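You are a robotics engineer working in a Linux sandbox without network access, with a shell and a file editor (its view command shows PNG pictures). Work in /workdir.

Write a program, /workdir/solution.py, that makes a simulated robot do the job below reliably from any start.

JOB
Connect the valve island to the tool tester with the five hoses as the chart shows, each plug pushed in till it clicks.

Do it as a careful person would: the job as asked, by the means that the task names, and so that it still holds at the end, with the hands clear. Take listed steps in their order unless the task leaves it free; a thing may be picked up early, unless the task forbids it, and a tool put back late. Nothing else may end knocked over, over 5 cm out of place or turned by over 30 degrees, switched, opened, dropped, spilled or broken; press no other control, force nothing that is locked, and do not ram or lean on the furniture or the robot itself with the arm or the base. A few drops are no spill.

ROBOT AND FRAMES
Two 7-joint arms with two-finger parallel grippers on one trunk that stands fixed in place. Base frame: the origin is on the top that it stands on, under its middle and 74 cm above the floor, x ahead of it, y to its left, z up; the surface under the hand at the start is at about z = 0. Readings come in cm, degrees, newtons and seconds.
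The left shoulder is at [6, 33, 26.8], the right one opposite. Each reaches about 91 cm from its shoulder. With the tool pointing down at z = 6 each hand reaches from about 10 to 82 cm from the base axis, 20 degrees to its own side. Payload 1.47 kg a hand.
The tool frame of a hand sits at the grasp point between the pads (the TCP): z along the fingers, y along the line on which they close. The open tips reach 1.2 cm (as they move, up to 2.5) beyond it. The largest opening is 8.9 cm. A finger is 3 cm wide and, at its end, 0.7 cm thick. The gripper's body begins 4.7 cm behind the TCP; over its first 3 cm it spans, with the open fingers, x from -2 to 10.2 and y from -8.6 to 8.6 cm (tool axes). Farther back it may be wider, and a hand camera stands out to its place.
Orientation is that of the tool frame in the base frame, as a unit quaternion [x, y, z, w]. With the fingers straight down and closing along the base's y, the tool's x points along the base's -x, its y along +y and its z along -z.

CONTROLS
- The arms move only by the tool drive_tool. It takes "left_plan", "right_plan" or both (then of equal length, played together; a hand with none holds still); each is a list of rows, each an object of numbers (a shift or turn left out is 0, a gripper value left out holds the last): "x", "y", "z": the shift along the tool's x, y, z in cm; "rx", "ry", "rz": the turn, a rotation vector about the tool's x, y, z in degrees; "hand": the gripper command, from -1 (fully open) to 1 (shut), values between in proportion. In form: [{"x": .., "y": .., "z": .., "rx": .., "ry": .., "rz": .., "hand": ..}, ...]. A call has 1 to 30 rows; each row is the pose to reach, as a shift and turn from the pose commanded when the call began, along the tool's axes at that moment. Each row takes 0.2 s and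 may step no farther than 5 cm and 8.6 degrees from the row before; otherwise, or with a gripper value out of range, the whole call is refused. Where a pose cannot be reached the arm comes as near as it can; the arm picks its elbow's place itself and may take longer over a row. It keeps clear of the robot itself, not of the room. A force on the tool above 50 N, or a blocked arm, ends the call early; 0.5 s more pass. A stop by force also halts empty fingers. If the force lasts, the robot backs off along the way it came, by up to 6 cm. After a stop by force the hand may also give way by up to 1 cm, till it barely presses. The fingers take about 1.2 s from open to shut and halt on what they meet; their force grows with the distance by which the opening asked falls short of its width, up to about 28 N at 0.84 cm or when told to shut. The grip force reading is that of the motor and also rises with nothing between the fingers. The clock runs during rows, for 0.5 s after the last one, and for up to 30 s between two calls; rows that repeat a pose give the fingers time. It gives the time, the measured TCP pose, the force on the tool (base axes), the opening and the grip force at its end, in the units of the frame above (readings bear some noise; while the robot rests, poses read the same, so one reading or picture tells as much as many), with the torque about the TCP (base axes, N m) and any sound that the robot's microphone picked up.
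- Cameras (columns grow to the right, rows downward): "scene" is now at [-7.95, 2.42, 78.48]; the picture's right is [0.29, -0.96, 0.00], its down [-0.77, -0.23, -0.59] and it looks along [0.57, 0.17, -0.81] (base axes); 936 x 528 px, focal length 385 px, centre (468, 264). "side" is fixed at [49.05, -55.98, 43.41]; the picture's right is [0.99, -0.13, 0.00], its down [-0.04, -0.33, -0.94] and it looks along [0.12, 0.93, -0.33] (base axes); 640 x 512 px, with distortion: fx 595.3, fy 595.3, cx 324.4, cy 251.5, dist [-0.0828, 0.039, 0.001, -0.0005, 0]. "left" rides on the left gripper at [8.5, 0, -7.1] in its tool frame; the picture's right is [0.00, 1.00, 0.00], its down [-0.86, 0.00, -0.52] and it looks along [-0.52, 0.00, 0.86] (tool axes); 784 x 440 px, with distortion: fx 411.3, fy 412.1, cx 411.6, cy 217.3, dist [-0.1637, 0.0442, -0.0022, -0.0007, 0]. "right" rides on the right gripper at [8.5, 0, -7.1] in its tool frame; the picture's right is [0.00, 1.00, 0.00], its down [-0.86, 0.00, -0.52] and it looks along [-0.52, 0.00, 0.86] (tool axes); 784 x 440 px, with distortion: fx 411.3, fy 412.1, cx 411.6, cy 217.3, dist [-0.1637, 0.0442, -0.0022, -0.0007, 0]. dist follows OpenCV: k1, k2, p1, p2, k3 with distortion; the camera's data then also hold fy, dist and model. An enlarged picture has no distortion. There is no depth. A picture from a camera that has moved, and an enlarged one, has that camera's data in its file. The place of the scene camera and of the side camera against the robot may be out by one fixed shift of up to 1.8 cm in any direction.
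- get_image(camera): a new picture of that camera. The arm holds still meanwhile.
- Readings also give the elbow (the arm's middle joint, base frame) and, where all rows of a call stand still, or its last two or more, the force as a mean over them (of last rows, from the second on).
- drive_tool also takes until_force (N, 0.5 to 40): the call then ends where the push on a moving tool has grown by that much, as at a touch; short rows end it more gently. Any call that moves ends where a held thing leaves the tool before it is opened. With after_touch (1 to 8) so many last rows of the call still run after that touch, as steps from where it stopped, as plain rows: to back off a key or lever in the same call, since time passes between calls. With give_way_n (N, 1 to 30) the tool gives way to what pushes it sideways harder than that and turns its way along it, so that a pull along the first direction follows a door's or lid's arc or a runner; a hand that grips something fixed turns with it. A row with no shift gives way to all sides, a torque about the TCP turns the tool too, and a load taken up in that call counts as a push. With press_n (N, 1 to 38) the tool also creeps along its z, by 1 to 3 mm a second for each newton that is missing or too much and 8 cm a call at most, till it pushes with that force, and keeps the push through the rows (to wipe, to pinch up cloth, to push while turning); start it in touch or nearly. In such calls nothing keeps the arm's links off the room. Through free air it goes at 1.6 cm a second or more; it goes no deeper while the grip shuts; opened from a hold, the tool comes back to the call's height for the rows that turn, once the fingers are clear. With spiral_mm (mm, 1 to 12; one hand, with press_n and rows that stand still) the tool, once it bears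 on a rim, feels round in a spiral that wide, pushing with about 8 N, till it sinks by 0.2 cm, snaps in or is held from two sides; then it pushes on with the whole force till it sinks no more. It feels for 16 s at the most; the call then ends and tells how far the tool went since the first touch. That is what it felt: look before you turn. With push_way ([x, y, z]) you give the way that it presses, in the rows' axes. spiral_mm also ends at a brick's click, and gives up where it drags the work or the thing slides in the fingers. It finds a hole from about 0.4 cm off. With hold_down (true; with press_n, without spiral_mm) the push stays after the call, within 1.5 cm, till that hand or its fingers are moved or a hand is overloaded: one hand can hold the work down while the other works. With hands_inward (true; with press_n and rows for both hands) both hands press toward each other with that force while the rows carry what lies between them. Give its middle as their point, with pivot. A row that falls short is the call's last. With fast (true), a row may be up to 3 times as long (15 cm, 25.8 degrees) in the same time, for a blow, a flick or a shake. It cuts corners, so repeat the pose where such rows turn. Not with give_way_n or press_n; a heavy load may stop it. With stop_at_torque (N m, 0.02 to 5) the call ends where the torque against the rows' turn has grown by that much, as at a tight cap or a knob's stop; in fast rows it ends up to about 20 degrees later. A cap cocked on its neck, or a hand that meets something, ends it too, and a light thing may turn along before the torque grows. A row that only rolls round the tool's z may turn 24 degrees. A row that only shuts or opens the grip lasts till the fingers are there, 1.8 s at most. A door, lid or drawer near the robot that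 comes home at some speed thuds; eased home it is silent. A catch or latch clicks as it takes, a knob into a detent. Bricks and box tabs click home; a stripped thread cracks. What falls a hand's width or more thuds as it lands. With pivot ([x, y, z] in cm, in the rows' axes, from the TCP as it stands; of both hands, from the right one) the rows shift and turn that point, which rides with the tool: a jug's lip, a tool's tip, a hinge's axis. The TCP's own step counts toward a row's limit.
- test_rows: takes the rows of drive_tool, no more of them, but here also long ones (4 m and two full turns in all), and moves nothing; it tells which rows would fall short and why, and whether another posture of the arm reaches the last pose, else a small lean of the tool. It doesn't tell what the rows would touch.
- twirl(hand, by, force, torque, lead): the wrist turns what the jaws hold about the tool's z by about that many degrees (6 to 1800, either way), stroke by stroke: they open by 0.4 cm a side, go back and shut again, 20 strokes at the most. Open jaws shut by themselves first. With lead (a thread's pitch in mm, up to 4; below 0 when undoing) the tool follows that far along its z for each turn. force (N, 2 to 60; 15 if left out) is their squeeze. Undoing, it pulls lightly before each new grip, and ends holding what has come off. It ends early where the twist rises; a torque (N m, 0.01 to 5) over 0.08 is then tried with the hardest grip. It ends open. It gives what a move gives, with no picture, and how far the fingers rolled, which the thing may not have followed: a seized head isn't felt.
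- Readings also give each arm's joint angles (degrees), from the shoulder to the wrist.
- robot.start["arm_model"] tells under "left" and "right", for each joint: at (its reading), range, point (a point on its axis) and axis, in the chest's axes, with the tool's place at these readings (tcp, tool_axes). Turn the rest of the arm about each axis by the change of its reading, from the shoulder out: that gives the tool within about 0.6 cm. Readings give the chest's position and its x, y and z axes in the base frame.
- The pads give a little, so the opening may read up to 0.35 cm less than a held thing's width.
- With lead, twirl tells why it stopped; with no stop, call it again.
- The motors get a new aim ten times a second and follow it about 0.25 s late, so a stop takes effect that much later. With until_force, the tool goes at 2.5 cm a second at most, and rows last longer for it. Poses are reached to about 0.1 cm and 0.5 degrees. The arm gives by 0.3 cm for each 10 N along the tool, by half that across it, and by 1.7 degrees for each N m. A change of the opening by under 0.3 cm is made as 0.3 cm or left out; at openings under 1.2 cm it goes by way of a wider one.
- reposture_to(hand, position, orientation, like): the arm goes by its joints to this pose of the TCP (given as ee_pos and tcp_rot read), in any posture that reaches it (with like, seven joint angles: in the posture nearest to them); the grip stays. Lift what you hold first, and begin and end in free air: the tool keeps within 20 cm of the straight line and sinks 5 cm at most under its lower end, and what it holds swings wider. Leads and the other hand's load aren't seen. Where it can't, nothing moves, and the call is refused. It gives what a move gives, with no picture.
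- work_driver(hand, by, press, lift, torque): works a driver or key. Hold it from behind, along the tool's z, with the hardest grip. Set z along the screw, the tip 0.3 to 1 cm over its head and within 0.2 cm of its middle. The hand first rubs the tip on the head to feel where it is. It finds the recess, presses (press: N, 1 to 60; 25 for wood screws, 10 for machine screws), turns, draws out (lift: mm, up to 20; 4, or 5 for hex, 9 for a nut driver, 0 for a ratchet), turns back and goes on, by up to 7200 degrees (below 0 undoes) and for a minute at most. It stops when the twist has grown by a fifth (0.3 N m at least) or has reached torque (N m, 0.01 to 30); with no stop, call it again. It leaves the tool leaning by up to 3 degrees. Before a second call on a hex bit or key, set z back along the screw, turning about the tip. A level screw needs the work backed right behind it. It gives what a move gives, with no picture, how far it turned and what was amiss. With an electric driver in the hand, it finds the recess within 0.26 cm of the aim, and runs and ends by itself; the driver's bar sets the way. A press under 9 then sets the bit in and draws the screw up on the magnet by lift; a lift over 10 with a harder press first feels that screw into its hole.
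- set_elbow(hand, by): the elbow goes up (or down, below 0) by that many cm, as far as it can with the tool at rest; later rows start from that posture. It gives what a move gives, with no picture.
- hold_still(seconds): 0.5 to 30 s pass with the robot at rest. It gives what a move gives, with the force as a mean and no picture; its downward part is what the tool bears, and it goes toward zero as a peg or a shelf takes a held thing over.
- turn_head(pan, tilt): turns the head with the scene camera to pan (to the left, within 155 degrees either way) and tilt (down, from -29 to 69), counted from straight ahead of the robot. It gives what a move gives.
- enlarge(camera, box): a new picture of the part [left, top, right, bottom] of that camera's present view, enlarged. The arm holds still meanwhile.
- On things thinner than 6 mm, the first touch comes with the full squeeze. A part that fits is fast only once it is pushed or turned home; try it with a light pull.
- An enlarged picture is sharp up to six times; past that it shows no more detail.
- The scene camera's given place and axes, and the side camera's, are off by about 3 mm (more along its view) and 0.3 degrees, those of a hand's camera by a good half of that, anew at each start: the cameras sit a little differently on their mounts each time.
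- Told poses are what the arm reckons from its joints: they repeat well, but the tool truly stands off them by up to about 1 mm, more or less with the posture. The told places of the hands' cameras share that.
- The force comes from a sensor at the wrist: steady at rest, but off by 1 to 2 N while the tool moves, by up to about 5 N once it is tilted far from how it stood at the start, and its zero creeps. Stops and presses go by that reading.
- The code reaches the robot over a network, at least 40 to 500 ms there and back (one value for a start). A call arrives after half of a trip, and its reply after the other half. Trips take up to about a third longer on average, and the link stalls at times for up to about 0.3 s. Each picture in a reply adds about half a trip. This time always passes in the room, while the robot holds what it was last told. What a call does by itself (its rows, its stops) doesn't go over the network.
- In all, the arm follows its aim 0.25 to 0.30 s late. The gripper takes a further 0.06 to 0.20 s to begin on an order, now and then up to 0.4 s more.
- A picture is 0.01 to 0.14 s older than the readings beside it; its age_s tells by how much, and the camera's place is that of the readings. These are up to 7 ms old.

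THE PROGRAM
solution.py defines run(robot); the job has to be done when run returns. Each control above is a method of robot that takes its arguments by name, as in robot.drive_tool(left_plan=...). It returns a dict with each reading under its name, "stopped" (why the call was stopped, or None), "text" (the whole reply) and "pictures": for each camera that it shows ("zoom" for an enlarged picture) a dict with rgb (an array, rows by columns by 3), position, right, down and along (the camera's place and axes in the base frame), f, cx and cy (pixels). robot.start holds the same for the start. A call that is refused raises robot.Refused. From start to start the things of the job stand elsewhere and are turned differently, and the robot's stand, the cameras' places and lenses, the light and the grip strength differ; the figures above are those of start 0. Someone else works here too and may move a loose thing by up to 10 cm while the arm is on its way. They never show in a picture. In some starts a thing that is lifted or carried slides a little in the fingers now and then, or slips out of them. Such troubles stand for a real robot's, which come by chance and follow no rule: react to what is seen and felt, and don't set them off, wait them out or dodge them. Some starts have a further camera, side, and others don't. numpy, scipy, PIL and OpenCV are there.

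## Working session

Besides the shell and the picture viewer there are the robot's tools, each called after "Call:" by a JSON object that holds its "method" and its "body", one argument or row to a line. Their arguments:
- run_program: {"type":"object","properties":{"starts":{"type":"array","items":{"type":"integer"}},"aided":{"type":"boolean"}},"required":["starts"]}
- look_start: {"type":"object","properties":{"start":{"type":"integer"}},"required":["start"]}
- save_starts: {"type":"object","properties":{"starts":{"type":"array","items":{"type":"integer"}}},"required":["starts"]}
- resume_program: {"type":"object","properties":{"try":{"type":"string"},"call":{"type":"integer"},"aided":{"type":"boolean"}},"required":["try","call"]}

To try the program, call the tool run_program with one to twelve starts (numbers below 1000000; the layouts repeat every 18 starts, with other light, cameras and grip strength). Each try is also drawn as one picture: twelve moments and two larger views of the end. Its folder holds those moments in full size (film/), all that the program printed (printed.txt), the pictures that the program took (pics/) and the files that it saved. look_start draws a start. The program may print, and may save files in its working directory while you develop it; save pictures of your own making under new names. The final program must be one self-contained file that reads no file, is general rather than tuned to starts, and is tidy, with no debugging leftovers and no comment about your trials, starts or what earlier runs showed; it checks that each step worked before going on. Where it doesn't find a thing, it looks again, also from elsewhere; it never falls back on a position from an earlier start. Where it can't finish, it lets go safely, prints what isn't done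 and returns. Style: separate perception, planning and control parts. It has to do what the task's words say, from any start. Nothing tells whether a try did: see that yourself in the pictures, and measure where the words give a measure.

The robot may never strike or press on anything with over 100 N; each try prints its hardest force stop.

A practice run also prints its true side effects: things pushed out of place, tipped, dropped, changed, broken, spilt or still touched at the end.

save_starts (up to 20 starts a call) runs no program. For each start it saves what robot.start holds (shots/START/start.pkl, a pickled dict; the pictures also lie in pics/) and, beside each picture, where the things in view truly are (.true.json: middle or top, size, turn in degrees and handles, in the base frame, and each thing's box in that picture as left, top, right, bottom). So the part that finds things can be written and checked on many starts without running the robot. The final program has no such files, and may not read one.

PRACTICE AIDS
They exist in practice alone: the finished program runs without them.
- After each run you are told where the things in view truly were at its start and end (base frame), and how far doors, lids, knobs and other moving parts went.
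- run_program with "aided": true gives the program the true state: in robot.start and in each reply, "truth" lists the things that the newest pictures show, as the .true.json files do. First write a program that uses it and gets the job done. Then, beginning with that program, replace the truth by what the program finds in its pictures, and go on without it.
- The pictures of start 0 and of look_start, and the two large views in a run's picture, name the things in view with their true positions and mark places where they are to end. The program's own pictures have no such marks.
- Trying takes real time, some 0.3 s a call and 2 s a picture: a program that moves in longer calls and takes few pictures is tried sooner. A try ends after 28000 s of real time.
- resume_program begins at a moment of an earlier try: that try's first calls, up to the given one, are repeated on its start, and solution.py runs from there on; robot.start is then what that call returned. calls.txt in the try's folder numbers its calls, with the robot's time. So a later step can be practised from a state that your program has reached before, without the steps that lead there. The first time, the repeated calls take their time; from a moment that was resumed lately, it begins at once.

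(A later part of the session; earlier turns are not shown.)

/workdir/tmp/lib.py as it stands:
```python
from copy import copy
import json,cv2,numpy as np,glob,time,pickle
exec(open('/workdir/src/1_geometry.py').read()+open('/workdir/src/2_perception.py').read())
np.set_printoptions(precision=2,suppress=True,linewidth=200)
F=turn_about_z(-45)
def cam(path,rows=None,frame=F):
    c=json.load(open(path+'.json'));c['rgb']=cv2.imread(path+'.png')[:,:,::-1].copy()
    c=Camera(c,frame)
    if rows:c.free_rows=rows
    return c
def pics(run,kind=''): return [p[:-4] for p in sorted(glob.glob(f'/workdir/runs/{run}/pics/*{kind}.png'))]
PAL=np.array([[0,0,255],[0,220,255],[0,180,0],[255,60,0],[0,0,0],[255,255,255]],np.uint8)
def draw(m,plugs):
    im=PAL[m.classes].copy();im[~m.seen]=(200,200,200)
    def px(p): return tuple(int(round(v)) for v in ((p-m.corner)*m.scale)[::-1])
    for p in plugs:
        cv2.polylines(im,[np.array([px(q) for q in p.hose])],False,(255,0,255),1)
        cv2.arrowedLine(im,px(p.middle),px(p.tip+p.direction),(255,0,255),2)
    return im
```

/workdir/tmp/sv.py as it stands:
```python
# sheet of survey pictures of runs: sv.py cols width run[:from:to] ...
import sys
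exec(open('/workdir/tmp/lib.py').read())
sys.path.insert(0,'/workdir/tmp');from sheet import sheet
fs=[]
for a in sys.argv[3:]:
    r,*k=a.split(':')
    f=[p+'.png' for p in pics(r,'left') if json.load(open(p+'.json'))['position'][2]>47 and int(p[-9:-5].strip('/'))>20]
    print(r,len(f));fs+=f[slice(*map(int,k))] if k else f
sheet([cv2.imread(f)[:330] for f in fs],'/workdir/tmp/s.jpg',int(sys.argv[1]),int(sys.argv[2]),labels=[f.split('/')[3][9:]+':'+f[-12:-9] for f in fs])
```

```bash
cd /workdir && cat src/5_job.py
```

```text
# ----------------------------------------------------------------------------------------------
# The job
# ----------------------------------------------------------------------------------------------

SEARCH_HEADING = -45.0      # the bench lies across the robot's left front
SEARCH_STATIONS = ((29, 52), (30, 68), (29, 60), (29, 42), (35, 50), (24, 52), (26, 74), (35, 66))
CHART_VIEWS = ((14, -10, 36, 70, -10), (16, -20, 38, 70, -25), (15, -2, 32, 76, -2), (12, -6, 42, 62, -8))
SURVEY_SHIFTS = ((0, 0, 0), (-2, 7, -3), (1, -9, 0), (-1, 14, 2), (2, -16, -4))
PARKED = np.array([-110.0, -15.0, 0.0, 95.0, 0.0, 100.0])    # the idle arm, drawn in and turned aside
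TRAVEL_HEIGHT = 14.0
CARRY_HEIGHT = 10.0
PROBES = ((0, 0), (0, -1), (0, 1), (1, 0), (-1, 0), (0, -2), (0, 2), (1, 1), (-1, -1), (-1, 1), (1, -1))
PROBE_STEP = 0.28
FIRST_AIM = np.array([-0.1, 0.0, -0.08])    # a little low: a pushed plug rides up
HELD_TIP = np.array([-3.5, 0.0, 2.6])       # where a well-held plug's tip is in the tool frame
NIPPLE_BULGE = 0.2          # how far the nipple's outline shows beyond its tip
SEATED_GAP = 0.25
INSPECTION_VIEWS = (((10, 0, 22), 36), ((6, -5, 24), 26))
MOST_PULLS = 4
MOST_STEPS = 90
MOST_SETBACKS_IN_A_ROW = 12


class Job:
    def __init__(self, robot):
        self.robot = robot
        frame = turn_about_z(SEARCH_HEADING)
        self.arm, self.idle_arm = Arm(robot, "left", frame), Arm(robot, "right", frame)
        self.bench = None
        self.wiring = {}
        self.connected = set()      # the ports that have their plug
        self.seated = set()         # those whose plug is known to be home
        self.lanes = {}
        self.pulls = Counter()      # how often each hose has been drawn aside
        self.aim_error = FIRST_AIM
        self.setbacks = 0
        self.failed_spots = []
        self.freeing_moves = 0

    # Getting to know the bench.

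    def make_room(self):
        """Swing the right arm aside and bring the left one over the bench."""
        model = self.idle_arm.model
        for shoulder in np.linspace(model.home[0], PARKED[0], 4):
            joints = np.r_[shoulder, PARKED[1:], model.home[6]]
            self.idle_arm.reposture(model.chain(joints)[2], joints)
        self.arm.rise(46.0, opening=FULL_OPENING)
        self.arm.travel(Pose(np.array([20.0, 50.0, 44.0]), tool_axes(0.0)))

    def search_ports(self):
        """Look along the bench till both rows of ports are found; the same pictures set the camera true."""
        arm, rows, cameras = self.arm, [], []
        arm.mount_error = np.zeros(3)
        for x, y in SEARCH_STATIONS:
            for place, tilt in (((x - 7, y, 24), 42), ((x, y, 19), 62)):
                arm.travel(Pose.viewing(place, tilt))
                cameras.append(arm.look())
            row = find_port_row(cameras[-2:], np.arange(x - 30, x - 15, 0.4), np.arange(y - 20, y + 20, 0.12),
                                np.arange(0.5, 9, 0.12), rows)
            if row is not None:
                rows.append(row)
            if len(rows) == 2:
                arm.mount_error = mount_error(cameras, arm.pose)
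                return sorted(rows, key=lambda row: row[0, 1])
        raise Setback("the ports weren't found")

    def measure_ports(self, row):
        """Take a close look at a row of ports: their places and their labels."""
        middle = row.mean(axis=0)
        corners = [row[0] + (0, -2.6, -2), row[-1] + (0, 2.6, -2), row[0] + (0, -2.6, 4), row[-1] + (0, 2.6, 4)]
        for heading in (0.0, -12.0, -24.0, -36.0):
            # Both views have the same axes, so an error in the camera's mount shifts all ports alike.
            poses = [Pose.viewing(middle + turn_about_z(heading) @ offset, 59, heading)
                     for offset in ((12.5, 0, 16.0), (16.0, 0, 11.0))]
            if any(self.arm.posture(pose.shifted([1.0, 1.0, 0])) is None for pose in poses):
                continue
            cameras = []
            for pose in poses:
                self.arm.travel(pose)
                cameras.append(self.arm.zoom(corners))
            places = refine_port_row(cameras, row)
            if places is not None:
                pitch = places[1, 1] - places[0, 1]
                return [Port(place, port_label(cameras[1], place, pitch)) for place in places]
        raise Setback("a row of ports couldn't be measured")

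    def read_wiring(self):
        middle = np.array([self.bench.face, (self.bench.first + self.bench.last) / 2, 0.0])
        lines = {}
        for *offset, tilt, heading in CHART_VIEWS:
            self.arm.travel(Pose.viewing(middle + offset, tilt, heading))
            seen = read_chart(self.arm.look(past_fingers=True), middle + (-20, -3, 18))
            lines.update({colour: labels for colour, labels in seen.items() if is_legible(labels, self.bench.ports)})
            wiring = match_chart(lines, self.bench.ports) if len(lines) == HOSE_COUNT else None
            if wiring:
                return wiring
        raise Setback("the chart couldn't be read")

    def learn_bench(self):
        self.make_room()
        rows = [self.measure_ports(row) for row in self.search_ports()[::-1]][::-1]
        self.bench = Bench(rows)
        self.wiring = self.read_wiring()

    # Looking at the hoses.

    def survey(self):
        """Look down on the table, from another place after a setback: its map, and the loose plugs by colour."""
        arm, bench = self.arm, self.bench
        arm.rise(TRAVEL_HEIGHT, opening=2.4 if abs(arm.width - 2.4) > 0.8 else None)
        place = np.array([bench.face + 23, bench.first + (3 if self.connected else 12), 50.0])
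        place += SURVEY_SHIFTS[self.setbacks % len(SURVEY_SHIFTS)]
        arm.travel(Pose.viewing(place, 21))
        camera = arm.look()
        if np.isinf(bench.front):
            bench.front, bench.end = table_edges(camera, bench)
        table = TableMap(camera, bench, (bench.face - 6, place[1] - 46), (42, 96), 10)
        plugs = {}
        for colour, ports in self.wiring.items():
            seated = [table.seated_plug(colour, port) for port in ports if port in self.connected]
            if len(seated) < 2:
                plugs[colour] = table.plugs(colour, seated)
        return table, plugs

    def inspect(self, ports):
        """Look down on some ports of a row: how far their plugs stand off their seats, for those that show."""
        colours = {port: colour for colour, pair in self.wiring.items() for port in pair}
        middle, gaps = np.mean([port.place for port in ports], axis=0), {}
        self.arm.rise(TRAVEL_HEIGHT + 4, opening=2.4)
        for offset, tilt in INSPECTION_VIEWS:
            self.arm.travel(Pose.viewing(middle + offset, tilt))
            camera = self.arm.zoom([ports[0].place + (-1, -6, 0), ports[-1].place + (8, 6, 0)])
            for port in ports:
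                gap = plug_gap(camera, port, colours[port], white_of(camera.rgb))
                if gap is not None:
                    gaps[port] = min(gap, gaps.get(port, gap))
            if all(gaps.get(port, np.inf) < SEATED_GAP for port in ports):
                break
        # What the plugs of a row have in common is the error in the row's place.
        common = np.clip(np.median(list(gaps.values())), -0.1, 0.25) if len(gaps) > 2 else 0.05
        return {port: gap - common for port, gap in gaps.items()}

    def look_again(self, grasp):
        """From close above a grasp, that grasp as the thing now lies."""
        self.arm.travel(grasp.pose.backed(HOVER))
        table = TableMap(self.arm.look(), self.bench, grasp.spot - 9, (18, 18), 22)
        for new in grasps_near(table, grasp):
            if grasp_fits(self.bench, table, new, caution=0.0):
                return new
        raise Setback(f"the {COLOURS[grasp.plug.colour]} hose doesn't lie as it did")

    # Handling the hoses.

    def first_fitting(self, table, grasps):
        """The first grasp that has room, is within reach and hasn't failed twice."""
        for grasp in grasps:
            failures = sum(np.linalg.norm(grasp.spot - spot) < 1.2 for spot in self.failed_spots)
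            poses = grasp.pose, grasp.pose.backed(HOVER), grasp.goal.pose
            if (failures < 2 and grasp_fits(self.bench, table, grasp)
                    and all(self.arm.posture(pose) is not None for pose in poses)):
                return grasp
        return None

    def take(self, grasp):
        """Take hold of a plug or a hose; tells the grasp as it was made and the table's height."""
        self.failed_spots.append(grasp.spot)
        grasp = self.look_again(grasp)
        self.arm.follow(grasp.entry.pose.backed(7.5), opening=grasp.opening)
        table_height = touch_down(self.arm, grasp.entry.pose) - grasp.pose.position[2]
        close_on(self.arm, grasp)
        return grasp, table_height

    def shift(self, grasp):
        """Take a hose or a plug and lay it down a little way off."""
        grasp, _ = self.take(grasp)
        goal = grasp.goal.pose
        self.arm.follow(grasp.pose.backed(5.5), goal.shifted(5 * UP))
        check_hold(self.arm, grasp)
        lay_down(self.arm, goal.position[2] + 0.5, grasp.opening)

    def draw_aside(self, grasp):
        """Take a hose and draw it into its lane."""
        grasp, _ = self.take(grasp)
        self.pulls[grasp.plug.colour] += 1
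        other_base = self.idle_arm.model.points[0] @ self.arm.frame
        self.arm.follow(grasp.pose.backed(5.0))
        self.arm.glide(*staging_path(self.bench, grasp, self.lanes[grasp.plug.colour], other_base))
        check_hold(self.arm, grasp)
        lay_down(self.arm, grasp.pose.position[2] + 0.5, grasp.opening)

    def stage_one(self, table, waiting):
        """Bring one of the hoses that are in the way into its lane, or first off the boxes; tells if it could."""
        bench, lanes = self.bench, self.lanes
        order = sorted(waiting, key=lambda colour: staging_cost(colour, lanes[colour], waiting, bench))
        grasps = chain(*(staging_grasps(bench, table, waiting[colour], lanes[colour]) for colour in order),
                       *(wall_grasps(bench, waiting[colour]) for colour in order))
        grasp = self.first_fitting(table, grasps)
        if grasp is None:
            return False
        if any(grasp.shift) and grasp.plug.is_far_end:
            self.shift(grasp)
        else:
            self.draw_aside(grasp)
        return True

    # Plugging in.

    def see_tip(self, tip):
        camera = self.arm.zoom(self.arm.pose.apply([tip + (-2.2, -1, 0), tip + (2.6, 1, 0)]))
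        return held_tip(camera, self.arm.pose, tip[2])

    def connect(self, table, grasp, port):
        """Take a plug and push it into a port till it clicks; failing that, bring it over a clear spot."""
        arm = self.arm
        grasp, table_height = self.take(grasp)
        tip = (np.r_[grasp.plug.tip, table_height + BODY_WIDTH / 2] - arm.pose.position) @ arm.pose.axes * (1, 0, 1)
        first_seen = self.see_tip(tip)
        if first_seen is None or abs(first_seen - tip[0] + NIPPLE_BULGE) > 0.4:
            first_seen = tip[0] - NIPPLE_BULGE
        lifted = arm.pose.shifted(UP * (CARRY_HEIGHT - arm.pose.position[2]))
        goal = Pose.placing(tip, port.place + (1.0, 0, 0), inserting_axes(port))
        path = [lifted] + carry_path(self.bench, lifted, goal)
        arm.follow(lifted)
        for pose in path[1:]:
            check_hold(arm, grasp)
            arm.travel(pose)
        if not self.insert(grasp, port, tip, first_seen):
            arm.follow(path[-1])
            arm.travel(path[-2])
            held = Plug(grasp.plug.colour, path[-2].position[:2], -direction_of(heading_of(path[-2].axes[:, 0])))
            shift = clear_spot_shift(self.bench, table, held, 0.0)
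            if shift is not None:
                arm.follow(path[-2].shifted([*shift, 0.0]))
            raise Setback("a plug didn't go in")
        arm.grip(2.3)
        self.connected.add(port)
        self.freeing_moves = 0
        if port not in self.seated:
            self.settle([port])

    def insert(self, grasp, port, tip, first_seen):
        """Feel for the hole with the held plug, and push it home. Tells whether it is in the hole."""
        arm, axes = self.arm, inserting_axes(port)
        for probe in PROBES:
            check_hold(arm, grasp)
            seen = self.see_tip(tip)
            slide = 0.0 if seen is None else seen - first_seen
            if abs(slide) > (0.5 if self.setbacks < 2 else 1.3):
                break
            now = slid_tip(tip, slide)
            aim = port.place + self.aim_error + PROBE_STEP * np.r_[0, probe]
            standoff = 0.7 + 0.6 * abs(slide)
            arm.follow(Pose.placing(now, aim + (standoff + 0.6, 0, 0), axes), step=2.0)
            arm.follow(Pose.placing(now, aim + (standoff, 0, 0), axes))
            seated, sunk = push_home(arm, now, aim)
            if seated:
                self.seated.add(port)
                if abs(slide) < 0.25:
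                    self.aim_error = (self.aim_error + arm.pose.apply(now) + (NIPPLE_LENGTH, 0, 0) - port.place) / 2
            if seated or sunk > 0.45:
                return True
            arm.nudge([max(aim[0] + standoff + 0.6 - arm.pose.apply(now)[0], 0.1), 0, 0])
        return False

    def reseat(self, port, gap):
        """Take a plug that sits only part way in its port, and push it home."""
        arm, hole = self.arm, port.place + self.aim_error
        pose = Pose.placing(HELD_TIP + (-0.2, 0, 0), hole + (gap - NIPPLE_LENGTH, 0, 0), inserting_axes(port))
        arm.travel(pose.backed(HOVER))
        arm.follow(pose.backed(3.0), opening=2.4)
        if arm.nudge(3.0 * pose.axes[:, 2], step=0.4, until_force=5.0):
            raise Setback("the fingers came down on something")
        arm.grip(0.0)
        if arm.width > 1.2 and push_home(arm, HELD_TIP, hole, entered=True)[0]:
            self.seated.add(port)
        arm.grip(2.3)

    def settle(self, ports):
        """See which ports of a row have their plugs home, and push on those that are only part way in."""
        gaps = self.inspect(ports)
        self.connected -= set(ports) - set(gaps)
        self.seated = (self.seated - set(ports)) | {port for port, gap in gaps.items() if gap < SEATED_GAP}
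        for port, gap in gaps.items():
            if port not in self.seated:
                self.reseat(port, gap)

    # The order of work.

    def finish_hose(self, table, colour, plugs, loose):
        """Go on with a hose that has one end plugged in: plug in its other end, or first lay that in the clear."""
        anchor, port = sorted(self.wiring[colour], key=lambda port: port not in self.connected)
        if not plugs and self.setbacks == 0:
            raise Setback(f"the {COLOURS[colour]} hose's free end is out of sight")
        grasp = self.first_fitting(table, plug_grasps(plugs[0]) if plugs else [])
        if grasp is not None:
            return self.connect(table, grasp, port)
        seated = table.seated_plug(colour, anchor)
        table.trace(seated)
        ways = [tail_grasps(self.bench, table, seated, plugs, anchor),
                clearing_grasps(self.bench, plugs[0], loose) if plugs else []]
        grasp = self.first_fitting(table, chain(*(ways[::-1] if self.freeing_moves % 3 == 2 else ways)))
        if grasp is None:
            raise Setback(f"the {COLOURS[colour]} hose's free end can't be reached")
        self.freeing_moves += 1
        self.shift(grasp)

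    def begin_hose(self, table, waiting):
        """Plug the next hose's far end into its farther port, or first give the fingers room at that plug."""
        ends = [plug for found in waiting.values() for plug in found if self.setbacks > 6 or plug is far_end(found)]
        ends.sort(key=lambda plug: urgency(self.bench, plug), reverse=True)
        ways = [chain(plug_grasps(plug), freeing_grasps(self.bench, table, plug, 1.0 + self.freeing_moves % 4))
                for plug in ends]
        if ends and (self.setbacks > 3 or self.freeing_moves > 4):
            # That order keeps failing: any plug will do.
            turn = self.freeing_moves // 5 % len(ends)
            ways = [*map(plug_grasps, ends), *ways[turn:], *ways[:turn]]
        grasp = self.first_fitting(table, chain(*ways))
        if grasp is None:
            raise Setback("no loose plug can be taken")
        if not any(grasp.shift):
            return self.connect(table, grasp, self.wiring[grasp.plug.colour][0])
        self.pulls[grasp.plug.colour] = MOST_PULLS
        self.freeing_moves += 1
        self.shift(grasp)

    def handle_next(self):
        """Look at the table and do the next thing with a hose."""
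        bench = self.bench
        table, plugs = self.survey()
        if len(plugs) == 1 or not self.lanes:
            self.lanes = plan_lanes(bench, plugs)
        begun = [colour for colour in plugs if self.connected & set(self.wiring[colour])]
        waiting = {colour: found for colour, found in plugs.items() if colour not in begun
                   and not (is_innermost(bench, self.lanes[colour]) and is_tucked_away(bench, found))}
        in_the_way = {colour: found for colour, found in waiting.items()
                      if self.pulls[colour] < MOST_PULLS and is_in_the_way(bench, found)}
        if self.setbacks <= MOST_SETBACKS_IN_A_ROW / 2 and self.stage_one(table, in_the_way):
            return
        if begun:
            self.finish_hose(table, begun[0], plugs[begun[0]], list(chain(*waiting.values())))
        else:
            self.begin_hose(table, waiting)

    def advance(self):
        """Do the next step of the job; tells whether all is done and checked."""
        if not self.wiring:
            self.learn_bench()
        elif len(self.connected) < len(self.bench.ports):
            self.handle_next()
        else:
            for row in self.bench.rows:
                self.settle(row)
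            if self.connected - self.seated:
                raise Setback("a plug won't go home")
            return len(self.seated) == len(self.bench.ports)
        return False

    def let_go(self):
        """Lay down whatever the fingers hold, and lift the hand clear."""
        with suppress(Setback, self.robot.Refused):
            if self.arm.holds_something and self.arm.pose.position[0] > self.bench.face + 5:
                lay_down(self.arm, FINGER_END + 1.5, 2.4)
            else:
                self.arm.grip(2.4)
            self.arm.rise(TRAVEL_HEIGHT + 6)

    def work(self):
        """Do the job; tells what kept it from being finished, or None."""
        trouble = "it took too many steps"
        for _ in range(MOST_STEPS):
            try:
                if self.advance():
                    trouble = None
                    break
                self.setbacks, self.failed_spots = 0, []
            except (Setback, self.robot.Refused) as setback:
                self.let_go()
                self.setbacks += 1
                if self.setbacks == MOST_SETBACKS_IN_A_ROW:
                    trouble = str(setback)
                    break
        self.let_go()
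        return trouble


def run(robot):
    job = Job(robot)
    trouble = job.work()
    if trouble is None:
        print("All five hoses are connected as the chart shows.")
    else:
        left = [COLOURS[colour] for colour, ports in job.wiring.items() if set(ports) - job.seated]
        print(f"Not done ({trouble}). Hoses not connected at both ends: {', '.join(left) or 'all'}.")
```

```bash
cd /workdir && cat src/4_control.py src/9_dev.py
```

```text
# ----------------------------------------------------------------------------------------------
# Control: the arm
# ----------------------------------------------------------------------------------------------

CRAMPED_Y = 25.0            # nearer than this, the robot's own body may be in the arm's way


class Setback(Exception):
    """A step didn't work out; the job goes on from a new look."""


class Arm:
    """One arm with its hand and its camera, commanded in the bench frame."""

    def __init__(self, robot, side, frame):
        self.robot, self.side, self.frame = robot, side, frame
        self.reply = robot.start
        self.model = ArmModel(robot.start["arm_model"][side], np.array(robot.start["chest position"]))
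        self.head = np.array(robot.start["pictures"]["scene"]["position"], float)
        self.picture, self.picture_pose = robot.start["pictures"][side], self.pose
        self.mount_error = np.zeros(3)

    def reading(self, name):
        return np.array(self.reply[f"{self.side}_{name}"], float)

    @property
    def pose(self):
        axes = Rotation.from_quat(self.reading("tcp_rot")).as_matrix()
        return Pose(self.reading("ee_pos") @ self.frame, self.frame.T @ axes)

    @property
    def force(self):
        steady = f"{self.side}_mean force" in self.reply
        return self.reading("mean force" if steady else "wrist_force") @ self.frame

    @property
    def width(self):
        return float(self.reading("width"))

    @property
    def holds_something(self):
        return 0.2 < self.width < 1.62

    @property
    def heard_click(self):
        return any(line.startswith("heard") and ("snap" in line or "click" in line)
                   for line in self.reply["text"].splitlines())

    def in_base(self, pose):
        return Pose(self.frame @ pose.position, self.frame @ pose.axes)

    def posture(self, pose):
        return plan_posture(self.model, self.in_base(pose), self.head)

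    def drive(self, steps, opening=None, **options):
        """One call of rows, each a shift and a turn in the bench frame; tells why it stopped."""
        axes = self.pose.axes
        rows = [dict(zip(("x", "y", "z", "rx", "ry", "rz"), map(float, np.r_[shift @ axes, turn @ axes])))
                for shift, turn in steps]
        if opening is not None:
            rows[0]["hand"] = float(np.clip(1 - 2 * opening / FULL_OPENING, -1, 1))
        self.reply = self.robot.drive_tool(**{f"{self.side}_plan": rows}, **options)
        return self.reply["stopped"]

    def nudge(self, shift, step=1.0, **options):
        """Shift the tool from its commanded pose, which also holds under a load."""
        count = max(1, int(np.ceil(np.linalg.norm(shift) / step)))
        return self.drive([(np.asarray(shift, float) * (i + 1) / count, np.zeros(3)) for i in range(count)], **options)

    def grip(self, opening):
        self.nudge(np.zeros(3), opening=opening)

    def follow(self, *poses, step=3.0, opening=None):
        """Take the unloaded tool through some poses in straight lines."""
        path = waypoints(self.pose, poses, step, 7.5)
        for first in range(0, len(path), 30):
            start = self.pose
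            stopped = self.drive([(pose.position - start.position,
                                   Rotation.from_matrix(pose.axes @ start.axes.T).as_rotvec(degrees=True))
                                  for pose in path[first:first + 30]], opening)
            if stopped:
                raise Setback(f"a move was stopped: {stopped}")
        if np.linalg.norm(self.pose.position - path[-1].position) > 1.0:
            raise Setback("a move fell short")

    def reposture(self, pose, joints):
        """Go by the joints to a pose of the base frame."""
        self.reply = self.robot.reposture_to(
            hand=self.side, position=pose.position.tolist(), like=joints.tolist(),
            orientation=Rotation.from_matrix(pose.axes).as_quat().tolist())

    def travel(self, pose):
        """Go through free air to a pose, with the elbow away from the chart if the joints can take it there."""
        joints = self.posture(pose)
        if joints is None:
            raise Setback("a pose is out of reach")
        heights = [self.model.chain(step)[2].position[2] for step in np.linspace(self.reading("joint angles"), joints, 9)]
        if min(heights) < min(heights[0], heights[-1], 10.0) - 2.0:
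            return self.follow(pose)
        try:
            self.reposture(self.in_base(pose), joints)
        except self.robot.Refused:
            self.follow(pose)
        if self.reply["stopped"]:
            raise Setback(f"a move was stopped: {self.reply['stopped']}")

    def glide(self, *poses):
        """Go low over the table in short planned moves; near the robot the arm's own choice of posture jams it."""
        for pose in waypoints(self.pose, poses, 7.0, 25.0):
            self.travel(pose)

    def rise(self, height, opening=None):
        """Lift the tool to that height, if it is lower: straight up, or away from the robot if that is in the way."""
        pose = self.pose
        if pose.position[2] < height - 0.5 or opening is not None:
            goal = pose.shifted(UP * max(height - pose.position[2], 0))
            try:
                self.follow(goal, opening=opening)
            except Setback:
                self.follow(goal.shifted([2.0, max(CRAMPED_Y - pose.position[1], 0), 0.0]))

    def look(self, past_fingers=False):
        """A picture from the hand camera; its free view ends where the fingers begin, unless told."""
        self.picture = self.robot.get_image(camera=self.side)["pictures"][self.side]
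        self.picture_pose = self.pose
        camera = Camera(self.picture, self.frame, self.pose.axes @ self.mount_error)
        if not past_fingers:
            finger_end = FINGER_END - 1.3 * (self.width / FULL_OPENING) ** 3
            camera.free_rows = camera.project(self.pose.apply([FINGER_HALF_WIDTH + 0.2, 0, finger_end + 0.1]))[1]
        return camera

    def zoom(self, points):
        """An enlarged picture of some points."""
        in_tool = (np.asarray(points) - self.pose.position) @ self.pose.axes
        camera = Camera(self.picture, self.frame)
        pixels, size = camera.project(self.picture_pose.apply(in_tool)), np.array(camera.rgb.shape[1::-1])
        half = np.clip((np.ptp(pixels, axis=0) / size).max(), 1 / 6, 0.95) * size / 2
        middle = np.clip((pixels.min(axis=0) + pixels.max(axis=0)) / 2, half, size - half)
        box = [int(value) for value in np.r_[middle - half, middle + half]]
        picture = self.robot.enlarge(camera=self.side, box=box)["pictures"]["zoom"]
        return Camera(picture, self.frame, self.pose.axes @ self.mount_error)


# ----------------------------------------------------------------------------------------------
# Control: taking, laying down and pushing in
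# ----------------------------------------------------------------------------------------------

ARM_GIVE = 0.03             # cm for each newton along the fingers
PUSH_LIMIT = 33.0
HOVER = 10.0
HELD_WIDTHS = {BODY_WIDTH: (1.2, 1.62), NIPPLE_WIDTH: (0.45, 0.9), HOSE_WIDTH: (0.35, 0.635)}


def touch_down(arm, pose):
    """Bring the fingers down on the table at a pose, and ease off; tells the TCP's height at the touch."""
    arm.follow(pose.backed(1.6), step=2.5)
    free = arm.force[2]
    arm.nudge(2.1 * pose.axes[:, 2], step=0.25, until_force=4.0)
    height = arm.pose.position[2]
    arm.nudge(UP * (0.12 + ARM_GIVE * max(arm.force[2] - free, 0)))
    if height > pose.position[2] + 0.25:
        raise Setback("the fingers came down on something")
    return height


def close_on(arm, grasp):
    """Slide the fingers in and shut them; a rolled hand follows its lower finger down."""
    if grasp.lead_in:
        arm.nudge(np.r_[-grasp.lead_in * grasp.direction, 0.15], step=0.4)
    sink = abs(np.sin(np.radians(grasp.roll))) * ((grasp.opening - grasp.width) / 2 + 0.2)
    arm.nudge(-sink * UP, opening=0.0)
    check_hold(arm, grasp)


def check_hold(arm, grasp):
    least, most = HELD_WIDTHS[grasp.width]
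    if not least < arm.width < most:
        raise Setback(f"the fingers read {arm.width:.2f} cm")


def lay_down(arm, height, opening):
    """Lower the tool toward that height, or till it touches, and let go; a springy hose needs a wide opening."""
    if arm.pose.position[2] > height:
        arm.nudge(UP * (height - arm.pose.position[2]), until_force=5.0)
    arm.grip(opening)
    arm.nudge(1.2 * UP)
    arm.grip(4.2)


def push_home(arm, tip, hole, entered=False):
    """Push the held plug at a hole, yielding sideways. Tells whether it clicked, and how far it sank."""
    free, clicked, touch = arm.force, False, None
    step = np.array([-0.6, 0.0, 0.0])
    for _ in range(26):
        arm.nudge(step, step=0.25)
        load = arm.force - free
        depth = hole[0] - arm.pose.apply(tip)[0]
        if touch is None and load[0] > 2.5:
            touch = depth
        sunk = 0.0 if touch is None else depth - touch
        clicked = arm.heard_click
        on_face = not entered and load[0] > 12.0 and sunk < 0.25 and depth < 0.8
        if clicked or on_face or load[0] > PUSH_LIMIT or depth > 2.6 or arm.reply["stopped"]:
            break
        advance = 0.15 if np.linalg.norm(load[1:]) > 4.0 else 0.3
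        step = np.array([-advance, 0.015 * load[1], 0.015 * load[2] - (0.15 * advance if load[0] > 2.5 else 0)])
    unload(arm, free)
    return clicked and holds_fast(arm, free), sunk


def unload(arm, free):
    """Give way till the tool bears no more than it did in free air."""
    for _ in range(4):
        load = arm.force - free
        if np.linalg.norm(load) < 2.5:
            break
        arm.nudge(load * (0.052, 0.02, 0.02) + UP * 0.008 * load[0], step=0.5)


def holds_fast(arm, free):
    """Try a seated plug with a light pull."""
    seat = arm.pose.position[0]
    pull = np.array([0.33 + 0.065 * np.clip(arm.force[0] - free[0], -2.0, 4.0), 0.0, 0.0])
    arm.nudge(pull)
    fast = free[0] - arm.force[0] > 2.0 and arm.pose.position[0] - seat < 0.25
    arm.nudge([-0.3, 0, 0])
    return fast




# ---- development harness ----
import time as _t, pickle as _pk
np.set_printoptions(precision=2, suppress=True, linewidth=220)
_log = open('log.txt', 'w')
def LOG(*a):
    print(*a, file=_log, flush=True)
class _Spy:
    def __init__(s, r):
        s._r = r; s.start = r.start; s.Refused = r.Refused; s.n = 0; s.job = None
    def __getattr__(s, name):
        f = getattr(s._r, name)
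        def g(**kw):
            import sys
            who = []; fr = sys._getframe(1)
            while fr and len(who) < 4: who.append(fr.f_code.co_name); fr = fr.f_back
            who = '<'.join(w for w in who if w not in ('drive', 'reposture'))
            try: r = f(**kw)
            except s.Refused as e:
                s.n += 1; LOG(s.n, 'REFUSED', name, who, e); raise
            s.n += 1
            for t in r.get('truth') or []:
                if 'chart' in str(t.get('name', t)): LOG('   CHART', {k: v for k, v in t.items() if k not in ('name', 'box', 'corners')})
            if 'left_ee_pos' in r and name not in ('get_image', 'enlarge'):
                F = turn_about_z(-45); R = F.T @ Rotation.from_quat(r['left_tcp_rot']).as_matrix()
                std = ('time', 'chest', 'head ', 'left_', 'right_', 'left joints', 'right joints')
                LOG(s.n, r['time'], who, 'p', np.array(r['left_ee_pos']) @ F, 'h%.0f' % heading_of(R[:, 0]), 'F', np.array(r.get('left_mean force', r['left_wrist_force'])) @ F,
                    'w', r['left_width'], 'q', [int(v) for v in r['left_joint angles']] if name == 'reposture_to' or 'follow' in who else '', *[l for l in r['text'].split('\n') if not l.startswith(std)])
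            else: LOG(s.n, name, who)
            return r
        return g
def _wrap(owner, name, show):
    get = (lambda: owner[name]) if isinstance(owner, dict) else (lambda: getattr(owner, name))
    f = get()
    def g(*a, **k):
        r = f(*a, **k); show(r, *a); return r
    if isinstance(owner, dict): owner[name] = g
    else: setattr(owner, name, g)
_PAL = np.array([[0,0,255],[0,220,255],[0,180,0],[255,60,0],[0,0,0],[255,255,255]], np.uint8)
def _show_plugs(r, m, colour, *a):
    LOG('   plugs', COLOURS[colour], [(p.middle.round(2).tolist(), round(heading_of(p.direction)), len(p.hose), round(p.covered, 1)) for p in r])
_wrap(TableMap, 'plugs', _show_plugs)
_wrap(globals(), 'find_port_row', lambda r, *a: LOG('   row', None if r is None else r[[0, 4]].ravel()))
_wrap(globals(), 'refine_port_row', lambda r, *a: LOG('   fine', None if r is None else r[[0, 4]].ravel()))
_wrap(globals(), 'read_chart', lambda r, *a: LOG('   chart', list(r)))
_wrap(globals(), 'match_chart', lambda r, l, ports: LOG('   wiring', r and {COLOURS[c]: [ports.index(p) for p in v] for c, v in r.items()}))
_wrap(globals(), 'held_tip', lambda r, *a: LOG('   held tip', r))
def _pre(owner, name, show):
    f = owner[name] if isinstance(owner, dict) else getattr(owner, name)
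    def g(*a, **k):
        show(*a); return f(*a, **k)
    if isinstance(owner, dict): owner[name] = g
    else: setattr(owner, name, g)
_pre(Job, 'take', lambda j, g: LOG('## take', COLOURS[g.plug.colour], g.spot, 'r%.1f h%.0f' % (g.reach, g.heading), 'roll%.0f' % g.roll if g.roll else '', 'HOIST' if g.hoisted else ''))
_wrap(Job, 'look_again', lambda g, j, g0: LOG('   again', g.spot - g0.spot, 'dh %.1f' % (g.heading - g0.heading)))
_pre(Job, 'connect', lambda j, t, g, p, *a: LOG('   port', j.bench.ports.index(p), p.place))
_wrap(Job, 'connect', lambda r, j, *a: LOG('   aim', j.aim_error))
_pre(Job, 'see_tip', lambda j, t: LOG('   tip', t))
_wrap(globals(), 'push_home', lambda r, a, t, h: LOG('   pushed', bool(r[0]), '%.2f' % r[1], a.pose.apply(t) - h))
_wrap(globals(), 'plan_lanes', lambda r, *a: LOG('   lanes', {COLOURS[c]: round(float(v), 1) for c, v in r.items()}))
_init = Setback.__init__
def _sb(self, *a): _init(self, *a); LOG('   SETBACK', *a)
Setback.__init__ = _sb
_run = run
def run(robot):
    try: _run(_Spy(robot))
    except Exception:
        import traceback; LOG(traceback.format_exc()); print('CRASH', traceback.format_exc()[-150:])
_wrap(globals(), 'table_edges', lambda r, *a: LOG('   edges', r))
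_pre(Job, 'shift', lambda j, g: LOG('## shift', np.array(g.shift), g.turn))
_wrap(Job, 'inspect', lambda r, *a: LOG('## gaps', [round(float(v), 2) for v in r.values()]))
_pre(Job, 'reseat', lambda j, p, g: LOG('## reseat', j.bench.ports.index(p), g))
_wrap(globals(), 'mount_error', lambda r, *a: LOG('## mount', r))
```

```bash
cd /workdir && cat tmp/g.sh; tmp/g.sh 026_start39 | cut -c1-150 | sed 's/ ht .* pu / pu /' | uniq -c | cut -c5- | head -90; python3 tmp/sv.py 4 480 026_start39:0:16
```

```text
#!/bin/bash
for r in "$@"; do echo "== $r"; grep -E '^##|^   (SETB|lanes|again|held|pushed|edges|port)|REFUS|Error' runs/$r/log.txt | cut -c1-140 | sed -E 's/(\.[0-9]{2})[0-9]{6,}/\1/g; s/np.float64//g; s/^   port ([0-9]) .*/   port\1/; s/^   again/   ag/; s/^   held tip/   ht/; s/^   pushed/   pu/; s/\[ +/[/g; s/ +\]/]/g; s/([0-9.]) +/\1 /g' | awk '/^   (ag|ht|pu)/{printf "%s",substr($0,3);next}{printf "\n%s",$0}' | awk '/^   port/{p=$1;next}{print p" "$0;p=""}'; echo; done
  1 == 026_start39
  1  
  1  ## mount [0.1 0.12 -0.21]
  1     edges ((35.16), (91.63))
  1     lanes {'yellow': 10.5, 'green': 14.8, 'blue': 19.1, 'black': 23.4, 'red': 27.7}
  1  ## take blue [21.26 50.17] r13.0 h100  ag [-0.15 -0.2] dh 0.0
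  1  ## take black [26.91 51.49] r16.2 h102  ag [-0.01 -0.2] dh 1.6
  1  ## take red [30.11 41.19] r13.1 h99  ag [-0.11 -0.19] dh 0.3
  1  ## take green [12.07 42.] r2.7 h-77 roll-16  ag [-0.06 0.04] dh -1.0
  1  ## take yellow [10.33 22.68] r33.1 h71  ag [-0.18 -0.13] dh 0.2
  1  ## take green [14.73 20.73] r34.7 h107  ag [-0.22 -0.24] dh 1.7
  1 port8 ## take red [30.19 38.43] r3.5 h-87  ag [-0.02 0.14] dh -1.0 pu True 1.03 [-1.33 0.03 0.]
  1  ## take black [24.7 11.71] r13.1 h83  ag [-0.1 -0.14] dh 0.1
  1  ## shift [4.33 1.91] 5.80
  1  ## take red [25.25 48.62] r9.1 h90  ag [-0.08 -0.22] dh -0.4
  1 port2 ## take red [30.12 45.22] r3.5 h95  ag [-0.06 -0.24] dh 0.0 pu True 1.03 [-1.5 0.03 -0.05]
  1 port7 ## take black [25.91 38.19] r3.5 h-101  ag [-0.01 0.2] dh -1.0 pu True 0.99 [-1.17 0.01 0.07]
  1 port4 ## take black [27.85 40.03] r3.5 h91  ag [-0.06 -0.2] dh 1.0 pu True 1.11 [-1.52 0.05 -0.09]
  1 port6 ## take blue [21.86 38.53] r3.5 h-89  ag [-0.05 0.25] dh -1.0 pu True 1.17 [-1.17 -0.03 0.09]
  1 port0 ## take blue [27.26 36.77] r3.5 h87  ag [-0.05 -0.16] dh 0.0 pu True 1.00 [-1.3 -0.04 0.01]
  1  ## shift [6. -0.] 0.0
  1  ## take yellow [15.28 45.58] r-0.3 h-81 
  1     SETBACK the yellow hose doesn't lie as it did
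  1  ## shift [6. -0.] 0.0
  1  ## take yellow [15.38 45.45] r-0.3 h-82 
  1     SETBACK the yellow hose doesn't lie as it did
  5     SETBACK no loose plug can be taken
  1  ## shift [1. 3.] 0.0
  1  ## take green [17.87 0.56] r9.1 h86  ag [-0.11 -0.18] dh -0.1
  4     SETBACK no loose plug can be taken
  1  ## shift [7. -0.] 0.0
  1  ## take yellow [15.7 48.12] r-0.3 h-82  ag [-0.07 0.12] dh 0.0
  1     SETBACK the fingers came down on something
  2     SETBACK no loose plug can be taken
  1  ## shift [7. -0.] 0.0
  1  ## take yellow [15.73 48.12] r-0.3 h-82  ag [-0.03 0.08] dh -1.0
  1     SETBACK the fingers came down on something
  1     SETBACK no loose plug can be taken
  1  ## shift [0. 3.] 0.0
  1  ## take green [18.91 2.82] r8.2 h88  ag [-0.14 -0.18] dh 0.2
  7     SETBACK no loose plug can be taken
  1 port5 ## take green [18.87 1.05] r3.5 h90  ag [-0.06 -0.04] dh 0.0 pu True 1.09 [-1.36 -0.02 0.02]
  1     SETBACK the green hose's free end is out of sight
 11     SETBACK the green hose's free end can't be reached
  1 
026_start39 37
```

```bash
cd /workdir && cat tmp/sv.py; python3 tmp/sv.py 3 640 026_start39:0:9
```

```text
# sheet of survey pictures of runs: sv.py cols width run[:from:to] ...
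import sys
exec(open('/workdir/tmp/lib.py').read())
sys.path.insert(0,'/workdir/tmp');from sheet import sheet
fs=[]
for a in sys.argv[3:]:
    r,*k=a.split(':')
    f=[p+'.png' for p in pics(r,'left') if json.load(open(p+'.json'))['position'][2]>47 and int(p[-9:-5].strip('/'))>20]
    print(r,len(f));fs+=f[slice(*map(int,k))] if k else f
sheet([cv2.imread(f)[:330] for f in fs],'/workdir/tmp/s.jpg',int(sys.argv[1]),int(sys.argv[2]),labels=[f.split('/')[3][9:]+':'+f[-12:-9] for f in fs])
026_start39 37
```

View /workdir/tmp/s.jpg

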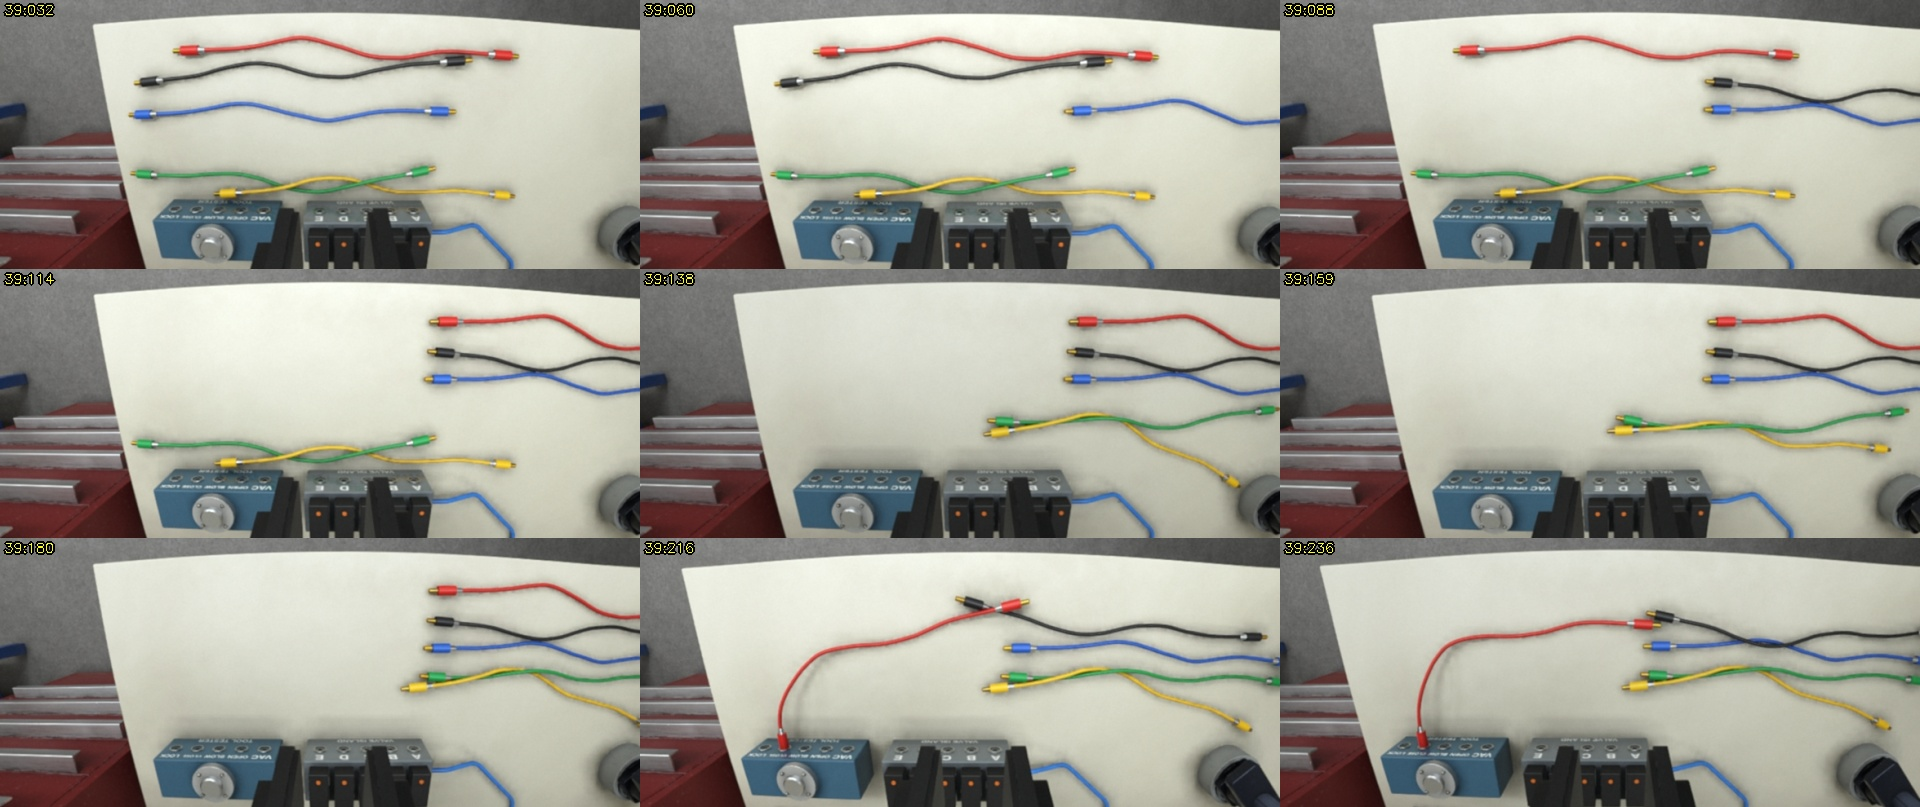

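```bash
cd /workdir && python3 tmp/sv.py 3 640 026_start39:12:24; grep -n "plugs yellow\|plugs green" runs/026_start39/log.txt | sed -n 24,60p | cut -c1-160
```

```text
026_start39 37
393:   plugs yellow [([15.74, 42.6], 98, 104, 1.2)]
394:   plugs green [([17.4, 39.68], 88, 94, 4.8)]
439:   plugs yellow [([15.74, 42.66], 98, 104, 1.2)]
440:   plugs green [([17.4, 39.66], 87, 94, 5.2)]
485:   plugs yellow [([15.77, 42.58], 98, 104, 1.6)]
486:   plugs green [([17.4, 39.67], 88, 94, 5.2)]
529:   plugs yellow [([15.74, 42.67], 99, 104, 1.6)]
530:   plugs green [([17.37, 39.67], 88, 94, 5.2)]
535:   plugs yellow [([15.72, 42.62], 99, 7, 0.0)]
541:   plugs yellow [([15.8, 42.53], 98, 86, 1.6)]
542:   plugs green [([17.4, 39.67], 88, 76, 4.8)]
547:   plugs yellow [([15.73, 42.62], 99, 7, 0.0)]
553:   plugs yellow [([9.12, -1.32], -114, 104, 2.4), ([15.77, 42.68], 98, 104, 1.2)]
554:   plugs green [([17.4, 39.65], 88, 103, 4.8), ([17.22, -5.82], -96, 103, 5.2)]
559:   plugs yellow [([15.82, 42.53], 98, 68, 1.6)]
560:   plugs green [([17.42, 39.68], 88, 59, 5.2)]
565:   plugs yellow [([15.72, 42.65], 97, 100, 1.6)]
566:   plugs green [([17.4, 39.68], 88, 103, 4.8), ([17.2, -5.77], -96, 103, 4.8)]
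571:   plugs yellow [([15.74, 42.7], 99, 104, 1.6)]
572:   plugs green [([17.4, 39.78], 88, 94, 5.2)]
577:   plugs yellow [([15.82, 42.55], 98, 86, 1.6)]
578:   plugs green [([17.42, 39.7], 88, 76, 5.2)]
583:   plugs yellow [([9.07, -1.32], -114, 104, 2.0), ([15.74, 42.68], 98, 104, 1.6)]
584:   plugs green [([17.37, 39.68], 88, 103, 5.2), ([17.17, -5.8], -96, 103, 4.8)]
603:   plugs yellow [([16.12, 45.21], 97, 104, 1.6), ([10.8, 1.12], 71, 1, 0.0)]
604:   plugs green [([17.57, 42.68], 87, 101, 5.2)]
609:   plugs yellow [([16.8, 41.22], -89, 11, 0.4), ([15.86, 46.33], -68, 1, 0.0)]
610:   plugs green [([17.6, 42.7], 87, 84, 5.2)]
615:   plugs yellow [([10.62, 0.68], -111, 104, 2.4), ([16.76, 41.48], -89, 10, 0.4)]
616:   plugs green [([17.57, 42.68], 87, 103, 5.2), ([18.62, -2.87], -93, 103, 5.2)]
621:   plugs yellow [([16.12, 45.16], 96, 74, 1.6)]
622:   plugs green [([17.6, 42.66], 87, 66, 5.2)]
627:   plugs yellow [([16.12, 45.2], 98, 104, 2.0)]
628:   plugs green [([17.57, 42.7], 87, 103, 5.2), ([18.62, -2.8], -93, 103, 4.8)]
633:   plugs yellow [([16.05, 45.32], 98, 7, 0.0)]
647:   plugs yellow [([16.14, 45.1], 98, 104, 1.6), ([10.8, 1.12], 71, 1, 0.0)]
648:   plugs green [([17.6, 42.68], 87, 101, 5.2)]
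```

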